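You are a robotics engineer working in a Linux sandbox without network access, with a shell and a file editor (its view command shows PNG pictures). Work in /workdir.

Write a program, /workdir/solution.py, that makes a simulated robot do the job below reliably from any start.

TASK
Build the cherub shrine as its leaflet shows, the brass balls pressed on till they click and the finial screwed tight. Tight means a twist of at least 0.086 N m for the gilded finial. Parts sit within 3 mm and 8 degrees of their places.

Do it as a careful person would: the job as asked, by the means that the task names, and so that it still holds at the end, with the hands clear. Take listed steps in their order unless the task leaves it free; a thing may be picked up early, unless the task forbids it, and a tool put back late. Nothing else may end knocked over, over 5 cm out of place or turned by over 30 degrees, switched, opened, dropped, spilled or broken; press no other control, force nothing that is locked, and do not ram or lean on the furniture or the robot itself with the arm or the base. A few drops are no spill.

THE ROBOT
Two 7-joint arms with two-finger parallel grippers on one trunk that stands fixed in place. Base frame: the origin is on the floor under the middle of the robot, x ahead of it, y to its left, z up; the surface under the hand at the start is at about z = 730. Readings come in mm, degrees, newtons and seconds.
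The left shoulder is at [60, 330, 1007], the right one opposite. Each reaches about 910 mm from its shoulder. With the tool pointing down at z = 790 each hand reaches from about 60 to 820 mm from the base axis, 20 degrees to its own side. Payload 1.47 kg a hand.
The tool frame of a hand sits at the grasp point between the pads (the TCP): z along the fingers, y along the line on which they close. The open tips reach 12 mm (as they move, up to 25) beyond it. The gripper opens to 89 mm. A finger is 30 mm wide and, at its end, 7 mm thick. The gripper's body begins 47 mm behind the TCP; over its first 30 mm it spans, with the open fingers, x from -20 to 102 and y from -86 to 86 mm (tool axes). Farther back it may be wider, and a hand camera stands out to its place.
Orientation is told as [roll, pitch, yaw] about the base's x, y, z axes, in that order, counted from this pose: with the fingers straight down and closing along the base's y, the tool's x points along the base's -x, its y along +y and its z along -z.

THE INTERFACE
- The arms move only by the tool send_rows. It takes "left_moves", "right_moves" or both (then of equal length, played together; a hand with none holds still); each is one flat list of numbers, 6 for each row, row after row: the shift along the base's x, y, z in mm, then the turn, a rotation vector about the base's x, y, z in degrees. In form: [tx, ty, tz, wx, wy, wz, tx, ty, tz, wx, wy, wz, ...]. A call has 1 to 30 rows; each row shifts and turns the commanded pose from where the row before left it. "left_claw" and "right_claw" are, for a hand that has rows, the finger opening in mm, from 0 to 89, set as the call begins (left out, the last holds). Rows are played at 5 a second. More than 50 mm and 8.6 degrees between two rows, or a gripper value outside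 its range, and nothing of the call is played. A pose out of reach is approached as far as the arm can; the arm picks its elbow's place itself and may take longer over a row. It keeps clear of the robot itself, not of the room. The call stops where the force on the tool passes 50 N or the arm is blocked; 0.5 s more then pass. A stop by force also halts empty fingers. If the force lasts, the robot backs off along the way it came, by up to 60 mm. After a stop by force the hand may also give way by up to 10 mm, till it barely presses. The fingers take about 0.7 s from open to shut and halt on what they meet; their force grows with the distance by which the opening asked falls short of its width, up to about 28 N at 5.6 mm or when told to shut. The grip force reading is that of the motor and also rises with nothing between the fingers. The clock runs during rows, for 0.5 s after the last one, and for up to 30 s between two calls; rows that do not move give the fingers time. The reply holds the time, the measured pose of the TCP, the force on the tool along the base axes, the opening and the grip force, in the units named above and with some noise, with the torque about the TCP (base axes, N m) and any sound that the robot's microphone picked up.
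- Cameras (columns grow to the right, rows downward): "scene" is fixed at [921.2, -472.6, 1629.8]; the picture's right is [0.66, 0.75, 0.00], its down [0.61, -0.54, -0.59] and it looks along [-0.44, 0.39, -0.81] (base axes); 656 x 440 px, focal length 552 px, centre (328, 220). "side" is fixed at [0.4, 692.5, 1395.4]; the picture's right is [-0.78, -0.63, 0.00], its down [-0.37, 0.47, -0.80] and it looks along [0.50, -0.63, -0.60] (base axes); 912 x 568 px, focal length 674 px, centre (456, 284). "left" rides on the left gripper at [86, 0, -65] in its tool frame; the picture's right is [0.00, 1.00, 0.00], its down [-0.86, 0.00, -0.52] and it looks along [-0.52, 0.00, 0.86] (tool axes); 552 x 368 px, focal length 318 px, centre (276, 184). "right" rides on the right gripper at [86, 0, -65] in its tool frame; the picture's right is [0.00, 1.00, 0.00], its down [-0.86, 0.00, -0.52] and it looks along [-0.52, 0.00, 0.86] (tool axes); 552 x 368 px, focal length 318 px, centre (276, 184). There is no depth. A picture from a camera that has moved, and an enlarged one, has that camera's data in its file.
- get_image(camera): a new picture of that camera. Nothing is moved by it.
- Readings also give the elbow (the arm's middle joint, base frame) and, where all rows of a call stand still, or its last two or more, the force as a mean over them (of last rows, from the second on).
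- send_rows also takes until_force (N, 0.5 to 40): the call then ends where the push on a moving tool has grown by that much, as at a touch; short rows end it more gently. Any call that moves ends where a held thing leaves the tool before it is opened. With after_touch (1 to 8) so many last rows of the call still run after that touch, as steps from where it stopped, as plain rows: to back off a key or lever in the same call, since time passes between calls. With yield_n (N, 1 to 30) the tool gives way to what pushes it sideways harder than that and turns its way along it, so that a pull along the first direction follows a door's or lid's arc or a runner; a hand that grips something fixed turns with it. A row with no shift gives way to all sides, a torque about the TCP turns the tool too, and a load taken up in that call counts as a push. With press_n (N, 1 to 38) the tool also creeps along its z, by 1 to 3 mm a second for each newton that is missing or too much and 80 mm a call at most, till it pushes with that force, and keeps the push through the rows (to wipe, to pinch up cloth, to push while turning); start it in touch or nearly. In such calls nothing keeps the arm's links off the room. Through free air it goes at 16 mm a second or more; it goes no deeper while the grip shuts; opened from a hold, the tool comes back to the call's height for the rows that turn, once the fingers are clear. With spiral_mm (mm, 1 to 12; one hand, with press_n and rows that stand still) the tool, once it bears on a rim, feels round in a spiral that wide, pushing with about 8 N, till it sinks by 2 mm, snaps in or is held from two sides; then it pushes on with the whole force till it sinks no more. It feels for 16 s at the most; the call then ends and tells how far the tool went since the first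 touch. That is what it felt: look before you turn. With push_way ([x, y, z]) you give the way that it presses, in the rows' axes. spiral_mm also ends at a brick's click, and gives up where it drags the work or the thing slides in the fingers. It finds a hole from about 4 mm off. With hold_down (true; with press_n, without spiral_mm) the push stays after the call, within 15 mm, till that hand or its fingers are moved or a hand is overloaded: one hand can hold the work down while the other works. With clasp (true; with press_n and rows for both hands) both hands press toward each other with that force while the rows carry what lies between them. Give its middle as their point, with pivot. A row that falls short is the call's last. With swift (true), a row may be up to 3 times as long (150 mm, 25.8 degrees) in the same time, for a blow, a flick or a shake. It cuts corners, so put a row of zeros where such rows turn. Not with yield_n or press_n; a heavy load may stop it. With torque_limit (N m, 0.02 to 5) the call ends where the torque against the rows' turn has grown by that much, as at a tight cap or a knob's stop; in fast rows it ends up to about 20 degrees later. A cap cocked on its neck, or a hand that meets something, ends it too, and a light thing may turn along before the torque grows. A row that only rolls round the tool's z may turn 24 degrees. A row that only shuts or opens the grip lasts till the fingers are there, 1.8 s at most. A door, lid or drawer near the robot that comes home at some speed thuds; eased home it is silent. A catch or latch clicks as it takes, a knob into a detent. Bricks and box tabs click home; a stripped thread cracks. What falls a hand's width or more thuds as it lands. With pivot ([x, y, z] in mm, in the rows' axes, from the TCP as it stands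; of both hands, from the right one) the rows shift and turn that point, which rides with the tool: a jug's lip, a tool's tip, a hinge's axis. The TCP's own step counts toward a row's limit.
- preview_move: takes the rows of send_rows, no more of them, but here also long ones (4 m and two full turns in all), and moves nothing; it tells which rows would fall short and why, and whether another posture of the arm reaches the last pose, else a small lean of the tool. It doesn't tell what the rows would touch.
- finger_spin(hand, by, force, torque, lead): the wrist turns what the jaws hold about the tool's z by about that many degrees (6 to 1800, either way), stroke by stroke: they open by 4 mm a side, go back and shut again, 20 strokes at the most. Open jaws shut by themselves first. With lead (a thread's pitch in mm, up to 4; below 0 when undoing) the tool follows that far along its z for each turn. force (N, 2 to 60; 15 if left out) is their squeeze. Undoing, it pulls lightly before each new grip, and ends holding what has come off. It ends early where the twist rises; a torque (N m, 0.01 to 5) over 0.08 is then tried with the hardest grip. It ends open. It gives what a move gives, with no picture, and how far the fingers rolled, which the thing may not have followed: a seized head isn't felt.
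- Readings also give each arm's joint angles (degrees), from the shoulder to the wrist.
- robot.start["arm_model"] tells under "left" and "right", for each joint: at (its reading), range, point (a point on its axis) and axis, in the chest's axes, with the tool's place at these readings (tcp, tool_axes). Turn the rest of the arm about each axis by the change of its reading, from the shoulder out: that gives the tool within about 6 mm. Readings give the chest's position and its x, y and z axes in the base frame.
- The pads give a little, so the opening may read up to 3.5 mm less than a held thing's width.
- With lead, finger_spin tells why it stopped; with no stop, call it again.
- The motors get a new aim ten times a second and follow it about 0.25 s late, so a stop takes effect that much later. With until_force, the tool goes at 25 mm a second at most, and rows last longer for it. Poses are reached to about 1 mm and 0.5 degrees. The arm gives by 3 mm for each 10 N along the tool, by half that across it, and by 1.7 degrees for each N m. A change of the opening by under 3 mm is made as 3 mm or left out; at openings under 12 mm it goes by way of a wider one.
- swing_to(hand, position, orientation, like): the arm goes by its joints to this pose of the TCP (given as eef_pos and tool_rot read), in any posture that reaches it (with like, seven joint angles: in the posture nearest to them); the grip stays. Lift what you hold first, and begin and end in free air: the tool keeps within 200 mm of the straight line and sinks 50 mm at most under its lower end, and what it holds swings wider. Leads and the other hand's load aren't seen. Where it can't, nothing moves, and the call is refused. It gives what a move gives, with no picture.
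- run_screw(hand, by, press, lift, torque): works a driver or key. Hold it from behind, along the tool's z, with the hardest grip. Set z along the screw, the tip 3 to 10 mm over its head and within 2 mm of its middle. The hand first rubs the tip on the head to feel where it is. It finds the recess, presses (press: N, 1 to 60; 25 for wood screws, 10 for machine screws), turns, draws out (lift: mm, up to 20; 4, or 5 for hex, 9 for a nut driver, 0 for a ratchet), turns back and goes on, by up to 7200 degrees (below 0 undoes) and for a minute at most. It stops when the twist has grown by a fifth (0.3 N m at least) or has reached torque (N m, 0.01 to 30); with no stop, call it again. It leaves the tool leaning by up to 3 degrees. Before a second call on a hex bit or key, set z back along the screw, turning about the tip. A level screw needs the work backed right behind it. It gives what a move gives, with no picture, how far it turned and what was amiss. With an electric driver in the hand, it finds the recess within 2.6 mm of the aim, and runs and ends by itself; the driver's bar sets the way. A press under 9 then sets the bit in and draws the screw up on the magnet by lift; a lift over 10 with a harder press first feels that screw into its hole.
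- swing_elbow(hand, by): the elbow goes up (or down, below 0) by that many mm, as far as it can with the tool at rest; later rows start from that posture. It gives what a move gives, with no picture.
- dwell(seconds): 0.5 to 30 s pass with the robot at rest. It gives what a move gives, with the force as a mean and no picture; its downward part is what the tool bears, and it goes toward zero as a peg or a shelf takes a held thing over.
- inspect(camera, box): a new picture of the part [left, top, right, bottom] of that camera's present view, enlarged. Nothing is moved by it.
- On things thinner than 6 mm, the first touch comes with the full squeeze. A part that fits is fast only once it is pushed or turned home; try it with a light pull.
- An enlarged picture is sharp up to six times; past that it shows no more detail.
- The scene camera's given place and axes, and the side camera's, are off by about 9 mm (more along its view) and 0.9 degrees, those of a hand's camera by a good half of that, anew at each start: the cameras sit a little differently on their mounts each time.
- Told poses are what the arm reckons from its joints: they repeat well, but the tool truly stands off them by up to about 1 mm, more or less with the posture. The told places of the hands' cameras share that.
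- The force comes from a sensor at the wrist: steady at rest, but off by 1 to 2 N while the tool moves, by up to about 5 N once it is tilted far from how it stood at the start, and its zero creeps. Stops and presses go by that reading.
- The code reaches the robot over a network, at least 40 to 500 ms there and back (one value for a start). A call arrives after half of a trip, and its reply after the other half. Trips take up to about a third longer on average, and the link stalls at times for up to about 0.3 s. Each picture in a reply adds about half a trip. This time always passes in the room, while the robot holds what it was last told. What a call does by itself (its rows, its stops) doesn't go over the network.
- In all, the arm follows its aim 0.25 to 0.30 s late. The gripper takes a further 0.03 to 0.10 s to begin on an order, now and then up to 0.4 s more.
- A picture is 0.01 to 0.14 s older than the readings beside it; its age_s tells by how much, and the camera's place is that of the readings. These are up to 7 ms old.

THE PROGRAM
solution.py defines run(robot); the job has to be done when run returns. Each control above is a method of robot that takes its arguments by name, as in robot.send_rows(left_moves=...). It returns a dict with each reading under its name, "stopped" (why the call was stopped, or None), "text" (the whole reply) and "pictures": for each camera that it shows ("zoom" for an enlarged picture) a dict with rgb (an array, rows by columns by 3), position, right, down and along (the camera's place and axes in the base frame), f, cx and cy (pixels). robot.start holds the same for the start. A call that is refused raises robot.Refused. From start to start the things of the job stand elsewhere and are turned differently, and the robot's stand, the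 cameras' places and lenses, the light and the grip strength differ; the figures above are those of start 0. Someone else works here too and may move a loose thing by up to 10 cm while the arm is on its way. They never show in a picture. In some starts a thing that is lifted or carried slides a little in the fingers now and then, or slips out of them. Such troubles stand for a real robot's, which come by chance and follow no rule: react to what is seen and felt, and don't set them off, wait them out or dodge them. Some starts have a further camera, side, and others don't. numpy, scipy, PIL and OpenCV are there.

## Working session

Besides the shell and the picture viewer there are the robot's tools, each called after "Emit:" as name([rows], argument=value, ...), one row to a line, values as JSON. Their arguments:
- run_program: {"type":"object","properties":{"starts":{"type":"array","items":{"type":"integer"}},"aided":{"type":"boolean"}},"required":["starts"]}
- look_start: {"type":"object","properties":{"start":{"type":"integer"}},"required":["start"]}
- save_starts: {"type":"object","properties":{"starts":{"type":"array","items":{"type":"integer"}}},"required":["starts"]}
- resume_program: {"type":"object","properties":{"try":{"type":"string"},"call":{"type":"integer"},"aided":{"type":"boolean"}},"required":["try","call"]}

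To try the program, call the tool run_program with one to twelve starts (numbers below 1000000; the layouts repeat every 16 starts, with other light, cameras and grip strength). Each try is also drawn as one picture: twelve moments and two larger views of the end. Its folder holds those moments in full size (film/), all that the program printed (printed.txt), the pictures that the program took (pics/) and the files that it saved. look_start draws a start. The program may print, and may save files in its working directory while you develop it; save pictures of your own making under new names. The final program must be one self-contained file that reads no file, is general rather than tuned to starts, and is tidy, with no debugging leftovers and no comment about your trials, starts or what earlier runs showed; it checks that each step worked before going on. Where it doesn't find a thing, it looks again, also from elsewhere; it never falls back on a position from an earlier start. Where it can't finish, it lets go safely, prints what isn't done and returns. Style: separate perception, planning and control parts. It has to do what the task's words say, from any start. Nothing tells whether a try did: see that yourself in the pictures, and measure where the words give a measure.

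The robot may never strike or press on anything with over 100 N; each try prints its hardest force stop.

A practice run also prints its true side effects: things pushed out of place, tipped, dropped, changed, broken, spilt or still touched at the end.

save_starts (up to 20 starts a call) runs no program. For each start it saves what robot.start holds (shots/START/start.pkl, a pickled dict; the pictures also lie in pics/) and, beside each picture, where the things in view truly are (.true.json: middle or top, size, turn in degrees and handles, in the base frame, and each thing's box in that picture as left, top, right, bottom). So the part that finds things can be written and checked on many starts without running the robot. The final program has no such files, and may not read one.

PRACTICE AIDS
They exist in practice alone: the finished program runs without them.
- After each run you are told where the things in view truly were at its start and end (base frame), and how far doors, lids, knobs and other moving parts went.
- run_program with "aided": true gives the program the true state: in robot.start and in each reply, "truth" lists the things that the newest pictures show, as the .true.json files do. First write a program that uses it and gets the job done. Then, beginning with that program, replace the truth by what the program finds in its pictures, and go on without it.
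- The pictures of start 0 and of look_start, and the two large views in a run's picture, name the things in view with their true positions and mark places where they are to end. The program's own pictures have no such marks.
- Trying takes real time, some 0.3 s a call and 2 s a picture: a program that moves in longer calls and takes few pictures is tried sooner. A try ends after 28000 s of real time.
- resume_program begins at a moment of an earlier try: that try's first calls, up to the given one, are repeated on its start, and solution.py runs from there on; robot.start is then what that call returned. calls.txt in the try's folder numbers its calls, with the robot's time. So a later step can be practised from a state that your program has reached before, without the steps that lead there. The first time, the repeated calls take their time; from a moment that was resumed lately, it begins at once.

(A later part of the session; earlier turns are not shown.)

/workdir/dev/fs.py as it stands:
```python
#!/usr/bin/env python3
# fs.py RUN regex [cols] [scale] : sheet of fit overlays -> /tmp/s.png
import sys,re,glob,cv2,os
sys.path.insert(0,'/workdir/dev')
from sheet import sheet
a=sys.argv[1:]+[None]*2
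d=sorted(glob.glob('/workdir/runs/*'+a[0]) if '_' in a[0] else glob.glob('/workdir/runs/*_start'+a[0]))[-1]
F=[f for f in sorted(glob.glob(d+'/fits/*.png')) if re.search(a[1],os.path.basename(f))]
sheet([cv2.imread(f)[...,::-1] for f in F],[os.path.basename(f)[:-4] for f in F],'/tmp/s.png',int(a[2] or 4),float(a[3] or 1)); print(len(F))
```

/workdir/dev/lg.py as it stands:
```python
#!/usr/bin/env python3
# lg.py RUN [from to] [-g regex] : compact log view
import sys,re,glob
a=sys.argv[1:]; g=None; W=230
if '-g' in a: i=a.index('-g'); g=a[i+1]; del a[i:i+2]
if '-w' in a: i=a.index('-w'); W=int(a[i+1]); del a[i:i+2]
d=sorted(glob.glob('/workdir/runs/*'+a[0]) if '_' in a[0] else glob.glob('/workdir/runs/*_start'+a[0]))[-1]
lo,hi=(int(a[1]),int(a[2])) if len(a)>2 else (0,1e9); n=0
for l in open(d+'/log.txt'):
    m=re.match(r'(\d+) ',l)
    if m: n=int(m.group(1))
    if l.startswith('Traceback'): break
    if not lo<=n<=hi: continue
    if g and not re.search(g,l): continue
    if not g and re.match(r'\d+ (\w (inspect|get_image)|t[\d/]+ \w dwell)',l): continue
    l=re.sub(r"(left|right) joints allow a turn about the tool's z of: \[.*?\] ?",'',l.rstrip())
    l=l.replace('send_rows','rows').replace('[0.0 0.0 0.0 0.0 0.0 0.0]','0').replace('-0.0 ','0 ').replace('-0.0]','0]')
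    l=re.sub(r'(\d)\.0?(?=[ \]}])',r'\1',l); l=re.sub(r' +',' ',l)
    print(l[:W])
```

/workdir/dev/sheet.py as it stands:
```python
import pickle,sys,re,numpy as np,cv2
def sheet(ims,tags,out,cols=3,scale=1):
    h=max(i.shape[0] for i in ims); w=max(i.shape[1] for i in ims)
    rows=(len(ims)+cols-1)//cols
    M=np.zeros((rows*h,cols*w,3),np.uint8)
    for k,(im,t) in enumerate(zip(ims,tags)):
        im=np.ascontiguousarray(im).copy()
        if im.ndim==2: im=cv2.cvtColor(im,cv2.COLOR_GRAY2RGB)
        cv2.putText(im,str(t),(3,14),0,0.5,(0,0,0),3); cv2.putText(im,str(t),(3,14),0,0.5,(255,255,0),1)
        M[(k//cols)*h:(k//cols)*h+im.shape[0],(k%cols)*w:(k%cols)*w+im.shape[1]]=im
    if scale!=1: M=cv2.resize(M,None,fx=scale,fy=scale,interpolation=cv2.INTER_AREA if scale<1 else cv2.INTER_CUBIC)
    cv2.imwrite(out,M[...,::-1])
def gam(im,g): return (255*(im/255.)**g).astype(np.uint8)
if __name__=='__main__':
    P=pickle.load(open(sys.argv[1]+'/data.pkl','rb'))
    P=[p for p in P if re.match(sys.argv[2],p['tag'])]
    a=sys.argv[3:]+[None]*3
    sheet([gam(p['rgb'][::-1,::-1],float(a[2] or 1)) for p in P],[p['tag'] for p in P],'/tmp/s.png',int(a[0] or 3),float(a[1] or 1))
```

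View /tmp/s.png

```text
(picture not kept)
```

```bash
cd /workdir; python3 dev/lg.py 5 72 86 -w 150; python3 dev/lg.py 5 80 250 -g 'peck|TRUE|FIT.*(plinth|held)' -w 90 | cut -c1-90 | awk '/peck/{printf "%s %s %s %s|",$5,$6,$7,$8;next}{print}'; python3 dev/fs.py 5 '00(7[5-9]|8[0-5])_' 5
```

```text
72 t90/115 l rows {moves: 2x[-0.4 0.1 -19.6 -0.1 0.2 0.1]} -> [697 197.8 823.1] [0.2 0.2 104.9] F[0.3 0 0.3] g32.0
73 t94/118 l rows {until_force: 6 moves: 15x[-0.2 0.1 -50.6 0.2 -0.1 0.1]} -> [696.9 197.9 772.5] [-0.1 0 105.4] F[0.1 0 0.2] g32.0
74 t95/121 l rows {moves: 2x0 claw: 0} -> [696.9 197.9 772.5] [-0.2 0 105.4] F[0.1 0.1 0.1] g20.8
75 t97/125 l rows {moves: 7x[0 0 44 0 0 0]} -> [696.6 198.1 817.4] [-0.2 0 105.4] F[-0.2 0.1 0.1] g20.8
CK 75 seat leg
76 t100/129 l swing_to -> [546.8 89.9 872.1] [-0.1 0.1 164.9] F[0.1 0.4 0] g20.8
 TRUE turned leg [547 90 861] 16 0 5
 FIT 0078_003_follow_host_plinth sup 0.79 ext 881 moved [ 0.16 -0.27 0 -0 0 -0.01]
 FIT 0078_004_follow_host_plinth sup 0.79 ext 881 moved [ 0.17 -0.29 0 -0 0 -0.01]
 FIT 0079_005_fit_held_leg sup 0.21 ext 153 moved [-2.13 -0.08 0.02 -0.02 -5.26 -0 ]
 FIT 0079_006_fit_held_leg sup 0.31 ext 144 moved [-5.75 -0.06 -0.06 0.03 -2.67 0.01]
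80 t104/135 l rows {moves: 3x[5.1 -1.7 -20.8 -0.8 -2.4 0.1]} -> [551.7 88 852.1] [0.2 2.6 164.9] F[0 0.1 0.4] g20.8
 TRUE turned leg [552 88 840] 16 3 6
 FIT 0082_007_fit_held_leg sup 0.37 ext 101 moved [ 0.3 -0.21 0.02 0.14 0.08 0.03]
 FIT 0082_008_follow_host_plinth sup 0.75 ext 1070 moved [-1.01 0.2 0 0 0 -0.01]
CK 82 insert leg
83 t107/139 l rows {moves: 2x[-1.1 0.4 -6.7 0.1 0 0.2]} -> [551.3 88.8 845.7] [0.3 2.6 165.4] F[0.1 0.2 0.1] g20.8
84 t108/140 l rows {moves: 1x[-0.3 -0.4 0.1 0.1 0 -0.2]} -> [550.3 88.1 845.9] [0 2.2 164.8] F[0 0.2 0.2] g20.8
85 t110/146 l rows {until_force: 7 moves: 27x[0 0 -54.6 0 0 0]} -> [551.2 87.5 839.8] [0 2.3 164.8] F[0.1 0.1 0.4] g20.8 T[-0.01 0 0.01] stopped in ro
>> peck leg 0 [ -0.46 0.71 -46.98 -0.24 -0.23 0.2 ]
86 t112/149 l rows {moves: 3x[0 0 6 0 0 0]} -> [550.7 87.8 845.7] [0 2.3 164.8] F[0 0.2 -0.1] g20.8
 TRUE turned leg [552 88 840] 16 3 6
 FIT 0082_007_fit_held_leg sup 0.37 ext 101 moved [ 0.3 -0.21 0.02 0.14 0.08 0.03]
 FIT 0082_008_follow_host_plinth sup 0.75 ext 1070 moved [-1.01 0.2 0 0 0 -0.01]
[ -0.46 0.71 -46.98|[ 0.74 -0.39 -46.68|[ 0.74 0.81 -46.68|[ -0.26 -0.69 -46.58|[ 0.94 0.01 -46.78|[ -0.46 0.31 -46.78|[ 1.04 -1.69 -46.58|[ 1.14 1.31 -46.48|[ -0.06 -0.69 -46.38| FIT 0120_009_follow_host_plinth sup 0.78 ext 645 moved [ 0.47 -0.32 0 -0 0 0.15]
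 FIT 0120_010_follow_host_plinth sup 0.79 ext 645 moved [ 0.52 -0.35 0 -0 0 0.15]
 FIT 0121_011_fit_held_leg sup 0.30 ext 144 moved [-0.36 0.26 -0.06 0.01 0 -0.02]
 FIT 0121_012_fit_held_leg sup 0.28 ext 149 moved [-0.34 0.15 -0.1 -0.01 -0.3 -0.03]
 FIT 0124_013_fit_held_leg sup 0.36 ext 98 moved [ 0.34 -0.02 0.01 0.02 -0.03 -0 ]
 FIT 0124_014_follow_host_plinth sup 0.77 ext 777 moved [-0.38 0.43 0 0 0 0.01]
[ -0.11 0.72 -46.73|[ 0.89 -0.78 -46.43|[ -0.41 -0.78 -46.63|[ 0.59 -0.88 -46.33|[ -0.01 0.12 -46.23|[ 1.19 -1.28 -46.43|[ 1.29 0.02 -46.43|[ -0.31 -0.68 -46.33|[ 1.29 -1.08 -46.23| FIT 0160_015_follow_host_plinth sup 0.79 ext 637 moved [ 0.33 -0.73 0 -0 0 0.05]
 FIT 0160_016_follow_host_plinth sup 0.80 ext 637 moved [ 0.37 -0.8 0 -0 0 0.04]
 FIT 0161_017_fit_held_leg sup 0.30 ext 150 moved [-0.29 -0.08 -0.09 0.02 -0.38 0 ]
 FIT 0161_018_fit_held_leg sup 0.29 ext 146 moved [-0.37 -0.17 -0.12 0.05 -0.59 0.02]
 FIT 0164_019_fit_held_leg sup 0.37 ext 106 moved [ 0.31 -0.12 0.01 -0.06 -0 0.01]
 FIT 0164_020_follow_host_plinth sup 0.79 ext 774 moved [-0.24 0.84 0 0 0 -0.05]
[ -0.21 0.2 -46.39|[ 0.19 -0.4 -46.59|[ 1.09 -0 -46.49|[ 0.09 -0.4 -46.39|[ 0.29 -0.9 -46.39|[ 0.39 0.3 -46.39|[ -0.11 -0.8 -46.19|[ 1.19 -1.2 -46.29|[ -0.21 -0 -46.19| TRUE turned leg [ 417 -142 757] -12 0 7
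 FIT 0220_025_follow_host_plinth sup 0.80 ext 736 moved [ 0.36 -0.08 0 0 -0 -0.01]
 FIT 0220_026_follow_host_plinth sup 0.80 ext 736 moved [ 0.4 -0.1 0 0 -0 -0.01]
 FIT 0221_027_fit_held_leg sup 0.52 ext 145 moved [-0.62 0.03 -0.08 0.32 1.31 -0.01]
 FIT 0221_028_fit_held_leg sup 0.51 ext 137 moved [-0.63 0.03 -0.08 0.29 1.42 -0.02]
 FIT 0224_029_fit_held_leg sup 0.67 ext 93 moved [ 0.14 0.01 0 0.12 0.02 -0 ]
 FIT 0224_030_follow_host_plinth sup 0.78 ext 854 moved [-0.31 0 0 0 0 0.05]
[-0.52 -0.3 0.12 -0.13| TRUE turned leg [547 89 777] -153 0 8
 TRUE turned leg [684 65 856] 88 0 9
 FIT 0241_034_follow_host_plinth sup 0.72 ext 1832 moved [ 0.03 -0.84 0 -0 -0 -0.18]
 FIT 0241_035_follow_host_plinth sup 0.72 ext 1832 moved [ 0.02 -0.93 0 -0 -0 -0.18]
 FIT 0242_036_fit_held_leg sup 0.61 ext 145 moved [-0.24 -0.11 -0.06 -0.12 0.58 -0 ]
 FIT 0242_037_fit_held_leg sup 0.62 ext 149 moved [-0.24 -0.13 -0.06 -0.09 0.59 -0.01]
 TRUE turned leg [684 64 835] 88 1 10
 FIT 0245_038_fit_held_leg sup 0.72 ext 99 moved [ 0.13 0.03 0 -0.06 0.05 -0 ]
 FIT 0245_039_follow_host_plinth sup 0.72 ext 1933 moved [ 0.41 0.63 0 -0 -0 0.04]
[-0.29 0.01 -0.64 0.05| TRUE turned leg [685 65 777] 88 0 11
6
```

View /tmp/s.png

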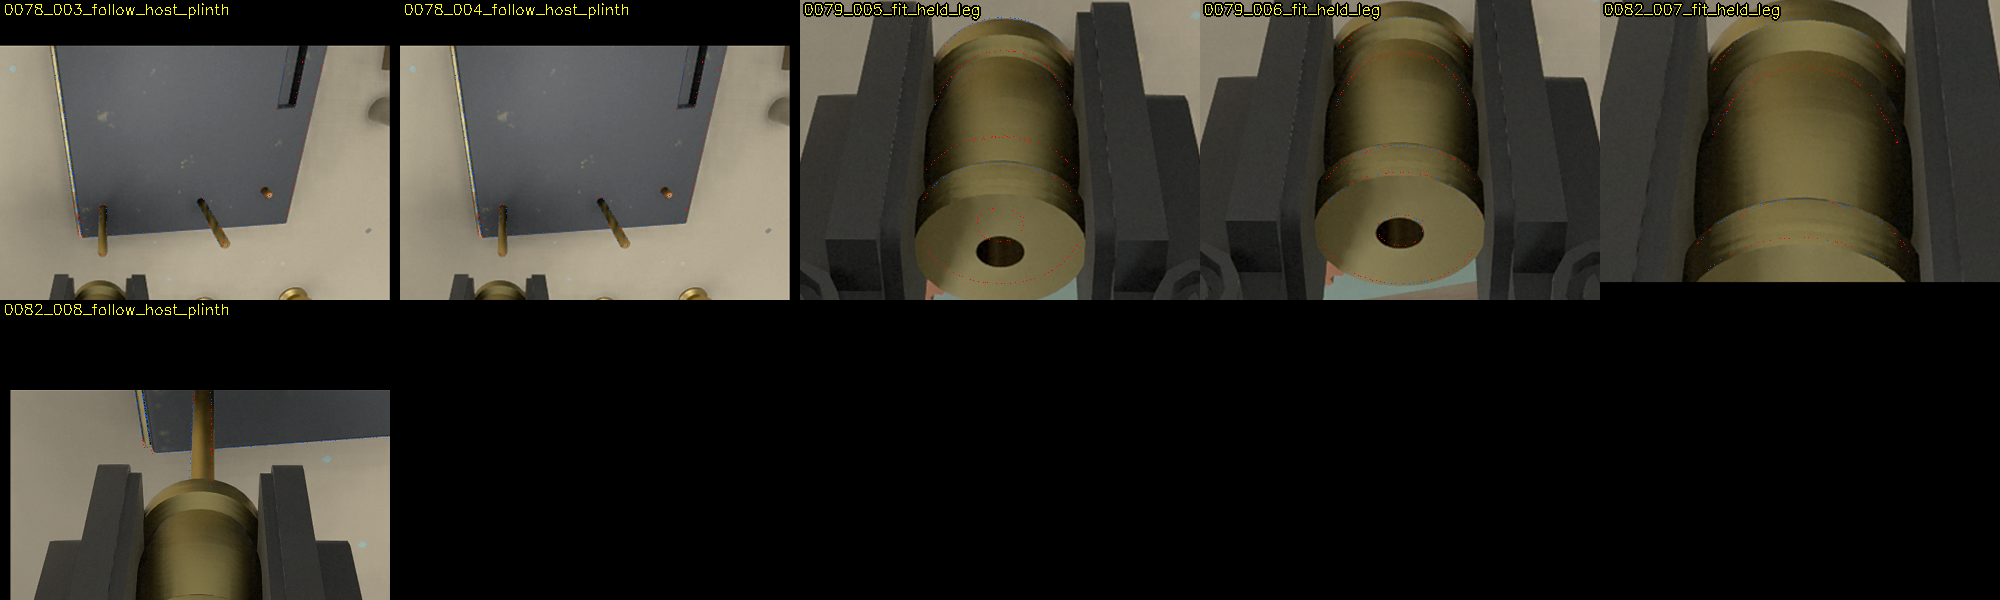

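```bash
cd /workdir; python3 dev/lg.py 4 470 530 -w 170 | grep -v 'rows {moves: 1x' | tail -32; echo; python3 dev/lg.py 3 374 412 -w 170 | grep -v is_gone
```

```text
 FIT 0475_137_follow_host_case sup 0.67 ext 753 moved [ 0.78 0.78 0 0 -0 -0.11]
476 t839/1407 l rows {moves: 3x[-2 -0.4 -19.5 0 0.3 -0.1]} -> [624.1 -46.7 985.4] [-0.1 14.7 -149.9] F[-0.4 -0.8 0.4] g16.0
 TRUE halo cog [624 -47 959] 128 0 3
 FIT 0478_138_fit_held_cog sup 0.35 ext 155 moved [-0.09 -0.04 -0 0.01 0.02 0.02]
 FIT 0478_139_follow_host_case sup 0.68 ext 965 moved [-0.28 0.12 0 0 0 -0.14]
CK 478 insert cog
479 t842/1412 l rows {moves: 2x[0 -0.6 -6.3 0.1 -0.3 -0.1]} -> [623.6 -47.5 979.5] [0 15.2 -150.4] F[-0.4 -0.7 0.1] g16.0
482 t849/1425 l rows {until_force: 7 moves: 18x[0 0 -29.6 0 0 0]} -> [624.4 -47.7 953.6] [0.1 15.2 -149.8] F[-1.6 -0.4 5.6] g16.0
>> peck cog 0 [-0.31 0.44 -2.13 -0.07 0.3 -0.17]
485 t853/1447 l rows {moves: 2x0 claw: 27} -> [624.2 -47.4 952] [0.1 15.1 -149.8] F[-0.3 -0.9 0.4] g26.7
486 t855/1452 l rows {moves: 6x[-15.8 -9.1 67.6 0 0 0]} -> [608 -56.3 1019] [0 15.1 -149.9] F[-0.4 -0.8 0] g26.7
CK 486 check_seat cog
 TRUE halo cog [625 -47 927] 128 0 4
 FIT 0487_140_glance_at_cog sup 0.23 ext 403 moved [ 0.18 -0.36 0 -0 0 0.02]
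488 t858/1455 l swing_to -> [589.5 -66.7 1044.5] [-0.2 31.2 -150.2] F[-0.8 -1.4 1.2] g26.7
491 t861/1458 l swing_to -> [551.5 -105.8 1009.7] [-14.9 59.4 -161] F[-1.9 -1.4 3.2] g26.7
494 t865/1462 l swing_to -> [560.6 -38.2 1033.7] [31 19.7 -106.3] F[-1.1 -1.6 1.8] g26.7
 FIT 0496_141_follow_host_plinth sup 0.63 ext 3150 moved [-0.69 0.08 -0 -0 -0 -0.23]
 FIT 0496_142_follow_host_plinth sup 0.63 ext 3150 moved [-0.75 0.12 -0 -0 -0 -0.25]
 FIT 0496_143_follow_host_case sup 0.50 ext 2042 moved [1.53 0.04 0 0 0 0.38]
 FIT 0496_144_follow_host_case sup 0.50 ext 2045 moved [1.62 0.05 0 0 0 0.39]
 FIT 0496_145_examine_cog sup 0.34 ext 1149 moved [-0.19 -0.24 2.58 -0.18 -0.36 10.03]
 FIT 0496_146_examine_cog sup 0.36 ext 1147 moved [-0.27 -0.31 2.95 0.36 -0.38 10.63]
 FIT 0496_147_examine_cog sup 0.21 ext 1249 moved [ 0.32 -0.32 1.38 -1.81 2.69 -11.79]
 FIT 0496_148_examine_cog sup 0.20 ext 1233 moved [ 0.41 -0.31 -10.76 -1.38 1.72 -11.65]
CK 496 do cog
497 t870/1467 l swing_to -> [510.2 85.9 1042.2] [0.1 31.2 -120.1] F[0.4 -1.3 1.5] g26.7
503 t875/1473 l swing_to -> [530.2 321.3 1042.1] [0.1 30.9 -89.9] F[1.2 -0.5 0.4] g26.7
509 t881/1479 l swing_to -> [750.2 325.6 1042] [-0.2 30.8 -120.1] F[0 -1.5 1.3] g26.7
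515 t886/1484 l swing_to -> [715.5 98.9 1043.1] [0.2 31.2 -149.9] F[-1.1 -1.5 1.4] g26.7
521 t893/1491 l swing_to -> [716.3 -99.8 1042.4] [0.1 31 150.1] F[-2.5 -0.5 0] g26.7
527 t898/1497 l swing_to -> [663.1 -255.3 1021.9] [5.3 45.4 153.5] F[-3.1 -0.5 -0.3] g26.7

374 t522/786 l swing_to -> [284.7 425.6 1129.8] [0.1 0.3 179.8] F[0.1 0.1 0] g0.0
375 t524/788 r swing_to -> [554.3 -359.8 828.3] [0.1 -4.4 -141] F[-0.3 0.1 0] g31.7
 FIT 0377_094_pick_ball sup 0.69 ext 76 moved [-0.02 1.07 0.12 -1.11 0.89 0.37]
 FIT 0377_095_pick_ball sup 0.34 ext 105 moved [-2.1 -1.58 0.24 -0.07 2.88 -0.2 ]
378 t527/792 r rows {moves: 2x[0.3 1.7 -20.2 -0.8 1.2 0.6]} -> [554.6 -358.4 808.2] [-0.1 -5.8 -140.3] F[-0.5 0.5 0.2] g31.7
379 t530/795 r rows {until_force: 6 moves: 14x[-3.9 -2.8 -49.7 -0.1 0 0]} -> [550.7 -360.5 758.9] [-0.1 -5.8 -140.3] F[-0.3 0.2 0.4] g31.7
380 t532/797 r rows {moves: 2x0 claw: 0} -> [550.6 -360.5 758.9] [-0.1 -5.8 -140.3] F[-0.3 -0.1 0.4] g18.9
381 t534/801 r rows {moves: 7x[0 0 44 0 0 0]} -> [550.8 -360 803.2] [-0.1 -5.8 -140.3] F[-0.6 0.2 -0.3] g18.9
382 t536/806 r swing_to -> [518.8 -102.4 940.6] [6.2 23.9 -133.2] F[-0.5 1.3 1.2] g0 T[-0.14 -0.05 -0.05] heard: thud stopped (right hand): the held thing left the tool
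>> Step 9: the ball slipped out of the fingers.
CK 382 recover
383 t537/811 r swing_to -> [487.2 -122.2 973] [0 31 -149.8] F[-0.3 0.3 0.3] g0.0
386 t541/817 r swing_to -> [501.9 -20.5 959.8] [14.5 4.2 -115.3] F[-0.4 0.3 0.3] g0.0
389 t545/822 r swing_to -> [604.3 -122 959.9] [-14.6 4.2 -154.5] F[-0.5 0.3 0.1] g0.0
CK 391 stock
STOCK 0.8s {} plinth [576, 51, 778] up1 s0.78; medallion [590, -240, 764] up1 s0.72; wing [590, -121, 775] up1 s0.69; wing [661, -121, 775] up1 s0.71; candle [415, -200, 
CK 391 do ball
MOVE left ball [501, -101, 751] up-0.1 s0.55 -> [409 -93 752] cost 64.8 w 19 lean 6 0.0
392 t553/834 r swing_to -> [285.8 -424.6 1130.2] [0 0.1 -179.9] F[-0.5 0.4 0.1] g0.0
393 t555/836 l swing_to -> [509.5 -102.2 841] [0 -5.6 176.7] F[0 0.1 0.2] g0.0
395 t558/838 l rows {moves: 2x0 claw: 30} -> [509 -101.9 840.2] [0.1 -5.6 176.7] F[-0.1 0.2 0.1] g30.1
 FIT 0396_101_pick_ball sup 0.68 ext 68 moved [ 1.64 0.1 0.54 -0.53 -1.56 1.13]
 FIT 0396_102_pick_ball sup 0.28 ext 116 moved [-2.71 0 0.21 0.81 -2.05 5.35]
397 t559/840 l rows {moves: 2x[-2.3 0.5 -18.9 0 -1.6 1.2]} -> [506.9 -101.5 822.4] [0 -3.8 178] F[0 0.1 0.3] g30.1
398 t563/844 l rows {until_force: 6 moves: 15x[-3.7 0.3 -51 0 0.2 -0.1]} -> [503.2 -100.9 770.9] [-0.1 -3.8 178] F[0.1 0.2 0.4] g30.1
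399 t564/848 l rows {moves: 2x0 claw: 0} -> [503.5 -100.8 771.6] [-0.3 -4.2 178.1] F[0.6 -0.1 1.4] g18.9
400 t566/853 l rows {moves: 7x[0 0 44 0 0 0]} -> [503.5 -101.4 815.7] [-0.3 -4.2 178.1] F[-0.3 0.3 -0.5] g18.9
401 t568/855 l swing_to -> [407.8 -92.8 816] [0 0 -179.8] F[0.1 0 -0.3] g18.9
 FIT 0403_103_fit_held_ball sup 0.75 ext 52 moved [ 1.54 0.18 0.03 -0 1.65 0 ]
 FIT 0403_104_fit_held_ball sup 0.77 ext 53 moved [ 1.5 0.17 -0 -0 3.02 -0.06]
404 t570/860 l rows {moves: 3x[-0.5 -0.2 -38 0 1.6 -0.2]} -> [407.3 -93.2 776.9] [0 -1.5 179.7] F[0.1 0.3 -0.4] g18.9
405 t572/865 l rows {until_force: 2.5 moves: 10x[0 0 -9 0 0 0]} -> [407.7 -93.6 774] [0 -1.5 179.7] F[0.1 0 0.4] g18.9 T[-0.01 -0.02 -0.01] stopped in row 7 (left hand): 
406 t574/871 l rows {moves: 2x0 claw: 30} -> [407.7 -93.6 773.9] [0 -1.5 179.7] F[-0.1 0.2 0.3] g30.1
407 t575/875 l rows {moves: 6x[1.8 0 70 0 0 0]} -> [409.1 -93.6 843.4] [0.1 -1.4 179.6] F[-0.1 0.2 0] g30.1
CK 407 do ball
MOVE left ball [409, -93, 752] up0 s0.55 -> [409 27 752] cost 38.4 w 19 lean 8 59.0
408 t582/883 l swing_to -> [425.9 -93.4 840] [-0.2 7.5 -0.2] F[0 0.4 0.3] g30.1
 FIT 0410_105_pick_ball sup 0.11 ext 106 moved [-1.57 0.8 -0.07 -0.29 2.12 2.98]
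>> Step 9: the ball isn't where it was.
CK 410 recover
411 t585/886 l swing_to -> [442.9 -73.5 972.7] [-0.2 30.8 29.9] F[-0.2 0.5 0.4] g30.1
```

```bash
cd /workdir; python3 dev/lg.py 5 464 476 -w 250; python3 dev/lg.py 5 474 2104 -g 'TRUE gil|MOVE|>> Step|pick_case' -w 130 | head -50; python3 dev/lg.py 10 150 158 -w 200
```

```text
464 t757/1257 l rows {moves: 2x0 claw: 0} -> [672 0.9 854.7] [-0.2 -7.2 60.3] F[-0.3 0.2 1] g0.0
465 t760/1269 l rows {press_n: 27 push_way: [0 0 -1] yield_n: 1.5 moves: 8x0} -> [672 1 850.3] [-1 -7.2 60.5] F[-3.2 1.8 25.3] g0 T[0.06 0.08 0.03] heard: snap
466 t762/1283 l rows {press_n: 1 push_way: [0 0 -1] yield_n: 1.5 moves: 8x0} -> [668.5 2.7 850.8] [0.3 -7 60.3] F[0.3 -0.5 1.9] g0 T[-0.07 -0.01 -0.01]
467 t764/1288 l rows {moves: 6x[-3.9 -7.6 69.5 0 0 0]} -> [664.8 -4.7 919.5] [0.3 -7 60.3] F[-0.1 0.4 0.8] g0.0
CK 467 do timer case
MOVE left timer case [591, 542, 756] up0 s0.58 -> [611 55 870] cost 35.9 w 84 lean 52 37.0
468 t768/1292 l swing_to -> [612.7 318.5 880.2] [22 -10.6 164.6] F[-0.5 0 1.3] g0.0
469 t771/1295 l swing_to -> [586.4 579.3 819.5] [1.7 -52.4 -84.9] F[-0.7 0.3 1.1] g0.0
471 t775/1298 l rows {moves: 2x0 claw: 89} -> [585.8 580.5 819.6] [1.7 -52.4 -84.9] F[-0.8 0.2 1.1] g88.8
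 FIT 0472_104_pick_case sup 0.57 ext 896 moved [-0.45 1.46 0.11 0.56 1.05 -0.07]
 FIT 0472_105_pick_case sup 0.38 ext 307 moved [-0.86 0.14 -0.2 -0.54 -0.43 0.34]
473 t777/1300 l rows {moves: 2x[2.5 -15 -12.4 0.6 1 -0.2]} -> [587.9 565.6 806.5] [0.2 -51.8 -83.8] F[-0.9 0 1.1] g88.8
474 t780/1304 l rows {until_force: 6 moves: 13x[4.7 -39.1 -30.2 0.1 0.1 -0.1]} -> [592.3 529.5 780.1] [0.3 -51.9 -84] F[-0.6 -0.1 1.2] g89.2 T[0.11 -0.1 0.06] stopped in row 13 (left hand): TOUCH
>> Step 10: the fingers met something above the timer case.
CK 474 recover
475 t783/1307 l rows {moves: 6x[-6.1 54.7 43.2 0 0 0]} -> [586.2 584.7 823.5] [0.2 -51.7 -84.3] F[-0.9 0.3 0] g89.2
476 t786/1310 l swing_to -> [571.8 506.9 1130] [-0.1 31 -120] F[0 0.5 -0.3] g89.2
>> Step 10: the fingers met something above the timer case.
 TRUE gilded timer case [ 584 528 1135] 150 4 2
 TRUE gilded timer case [ 475 652 1095] -148 33 3
 TRUE gilded timer case [ 599 356 1082] -153 27 4
 TRUE gilded timer case [429 19 894] -180 3 5
 TRUE gilded timer case [422 -48 867] 154 27 6
 TRUE gilded timer case [494 22 878] 147 32 7
 TRUE gilded timer case [ 691 3 1102] 120 4 8
 TRUE gilded timer case [ 697 151 1069] 153 33 9
 TRUE gilded timer case [ 585 -86 1060] 62 29 10
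 TRUE gilded timer case [415 -27 893] 60 4 11
 TRUE gilded timer case [369 -73 876] 28 31 12
 TRUE gilded timer case [464 -87 879] 86 31 13
 TRUE gilded timer case [ 434 484 1038] -180 2 14
 TRUE gilded timer case [ 351 575 1012] -148 30 15
 TRUE gilded timer case [ 553 485 1008] 146 30 16
 TRUE gilded timer case [ 458 413 1038] 150 1 17
 TRUE gilded timer case [ 382 505 1013] -148 30 18
 TRUE gilded timer case [ 584 415 1009] 146 30 19
 TRUE gilded timer case [ 741 466 1038] 150 0 20
 TRUE gilded timer case [ 658 554 1010] -176 29 21
 TRUE gilded timer case [ 733 354 1004] 90 30 22
 TRUE gilded timer case [ 664 396 1037] 120 0 23
 TRUE gilded timer case [ 580 479 1006] 152 30 24
 TRUE gilded timer case [ 662 277 1004] 90 30 25
 TRUE gilded timer case [ 417 162 1047] 120 0 26
 TRUE gilded timer case [ 430 394 1047] -180 0 27
 TRUE gilded timer case [ 663 397 1047] 150 0 28
 TRUE gilded timer case [ 637 164 1047] 120 0 29
 TRUE gilded timer case [ 636 -68 1047] 90 0 30
 TRUE gilded timer case [ 560 -271 1032] 61 14 31
 TRUE gilded timer case [ 418 -271 1046] 60 1 32
 TRUE gilded timer case [ 415 -71 1046] 90 1 33
 TRUE gilded timer case [ 652 -53 1038] 90 1 34
 TRUE gilded timer case [ 653 66 1008] 124 31 35
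 TRUE gilded timer case [ 565 -134 1002] 62 29 36
 TRUE gilded timer case [ 580 39 1038] 90 2 37
 TRUE gilded timer case [ 583 159 1008] 124 31 38
 TRUE gilded timer case [ 583 -80 1008] 56 31 39
 TRUE gilded timer case [ 649 23 1038] 90 2 40
 TRUE gilded timer case [ 650 143 1008] 124 31 41
 TRUE gilded timer case [ 567 -53 1006] 28 30 42
 TRUE gilded timer case [ 587 -33 1038] 60 2 43
 TRUE gilded timer case [ 675 49 1010] 94 31 44
 TRUE gilded timer case [ 592 -155 1010] 27 28 45
 TRUE gilded timer case [ 614 -134 826] 14 79 46
>> Step 10: there is no way to bring the timer case to its seat.
MOVE left timer case [634, 42, 787] up0.1 s0.32 -> [609 201 767] cost 74 w 84 lean 2 8.0
 FIT 0962_139_pick_case sup 0.16 ext 677 moved [ 2.44 -0.73 -0.08 0.56 0.49 0.32]
>> Step 10: the timer case isn't where it was.
150 t214/282 r swing_to -> [284.9 -425 1129.4] [-0.1 0.1 179.9] F[0.3 0.1 1.1] g31.5
151 t217/285 l swing_to -> [635.7 137.5 841.8] [0.1 0.1 29.9] F[0.2 -0.5 0.3] g31.9
 FIT 0153_028_pick_leg sup 0.73 ext 197 moved [-0.23 0.31 0.14 0 0 -0.71]
 FIT 0153_029_pick_leg sup 0.69 ext 202 moved [-0.05 -0.03 0.11 -0 0 1.74]
154 t220/288 l rows {moves: 2x[-0.4 0 -20.1 0 -0.1 0]} -> [635.4 138.1 822.4] [0.1 0.1 30] F[-0.3 -0.7 0.5] g31.9
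155 t223/291 l rows {until_force: 6 moves: 15x[-0.2 0.3 -50.3 0 -0.1 0]} -> [635.3 138.4 772] [0.1 0.1 30] F[-0.3 -0.6 0.2] g31.9
156 t225/293 l rows {moves: 2x0 claw: 0} -> [635.2 138.3 772.1] [0.1 -0.4 30] F[0 -0.5 -0.1] g0.0
>> Step 4: the fingers missed the leg.
CK 156 recover
157 t226/294 l rows {moves: 2x0 claw: 8} -> [635.2 138.3 772.1] [0.1 -0.4 30] F[-0.1 -0.4 -0.4] g8.0
158 t228/296 l rows {moves: 6x[-0.4 -0.4 70 0 0 0]} -> [634.5 138.3 842.4] [-0.1 -0.1 30] F[0.1 -0.7 0.6] g8.0
```

```bash
cd /workdir; wc src/*.py; ls dev; ls
```

```text
   14    46   350 src/00_head.py
  266  1238 10940 src/10_geometry.py
  207  1470  9848 src/20_kit.py
  172  1006  8198 src/30_fit.py
  223  1329 11165 src/35_find.py
  157  1028  8644 src/40_scene.py
  141  1009  8124 src/50_arm.py
  210  1269 10083 src/55_grasp.py
   88   600  4794 src/58_route.py
  173   754  7363 src/70_hand.py
  134   634  6148 src/75_look.py
  277  1374 13523 src/80_job.py
 2062 11757 99180 total
C0.pkl
C1.pkl
ba.py
ba0.py
base.py
cal0.pkl
e1.py
e2.py
e3.py
e4.py
ed.py
fs.py
harness.py
lg.py
lib.py
mk.sh
mounts.pkl
pm.py
sc16.pkl
sc17.pkl
sc18.pkl
sc19.pkl
sc20.pkl
sc21.pkl
sc22.pkl
sc23.pkl
sc24.pkl
sc25.pkl
sc26.pkl
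sc27.pkl
sc28.pkl
sc29.pkl
sc30.pkl
sc31.pkl
sheet.py
sv0.pkl
sv1.pkl
sv10.pkl
sv11.pkl
sv2.pkl
sv3.pkl
sv4.pkl
sv5.pkl
t_find.py
t_plan.py
t_rest.py
t_stock.py
x1.py
dev
pics
runs
shots
solution.py
src
start0
```

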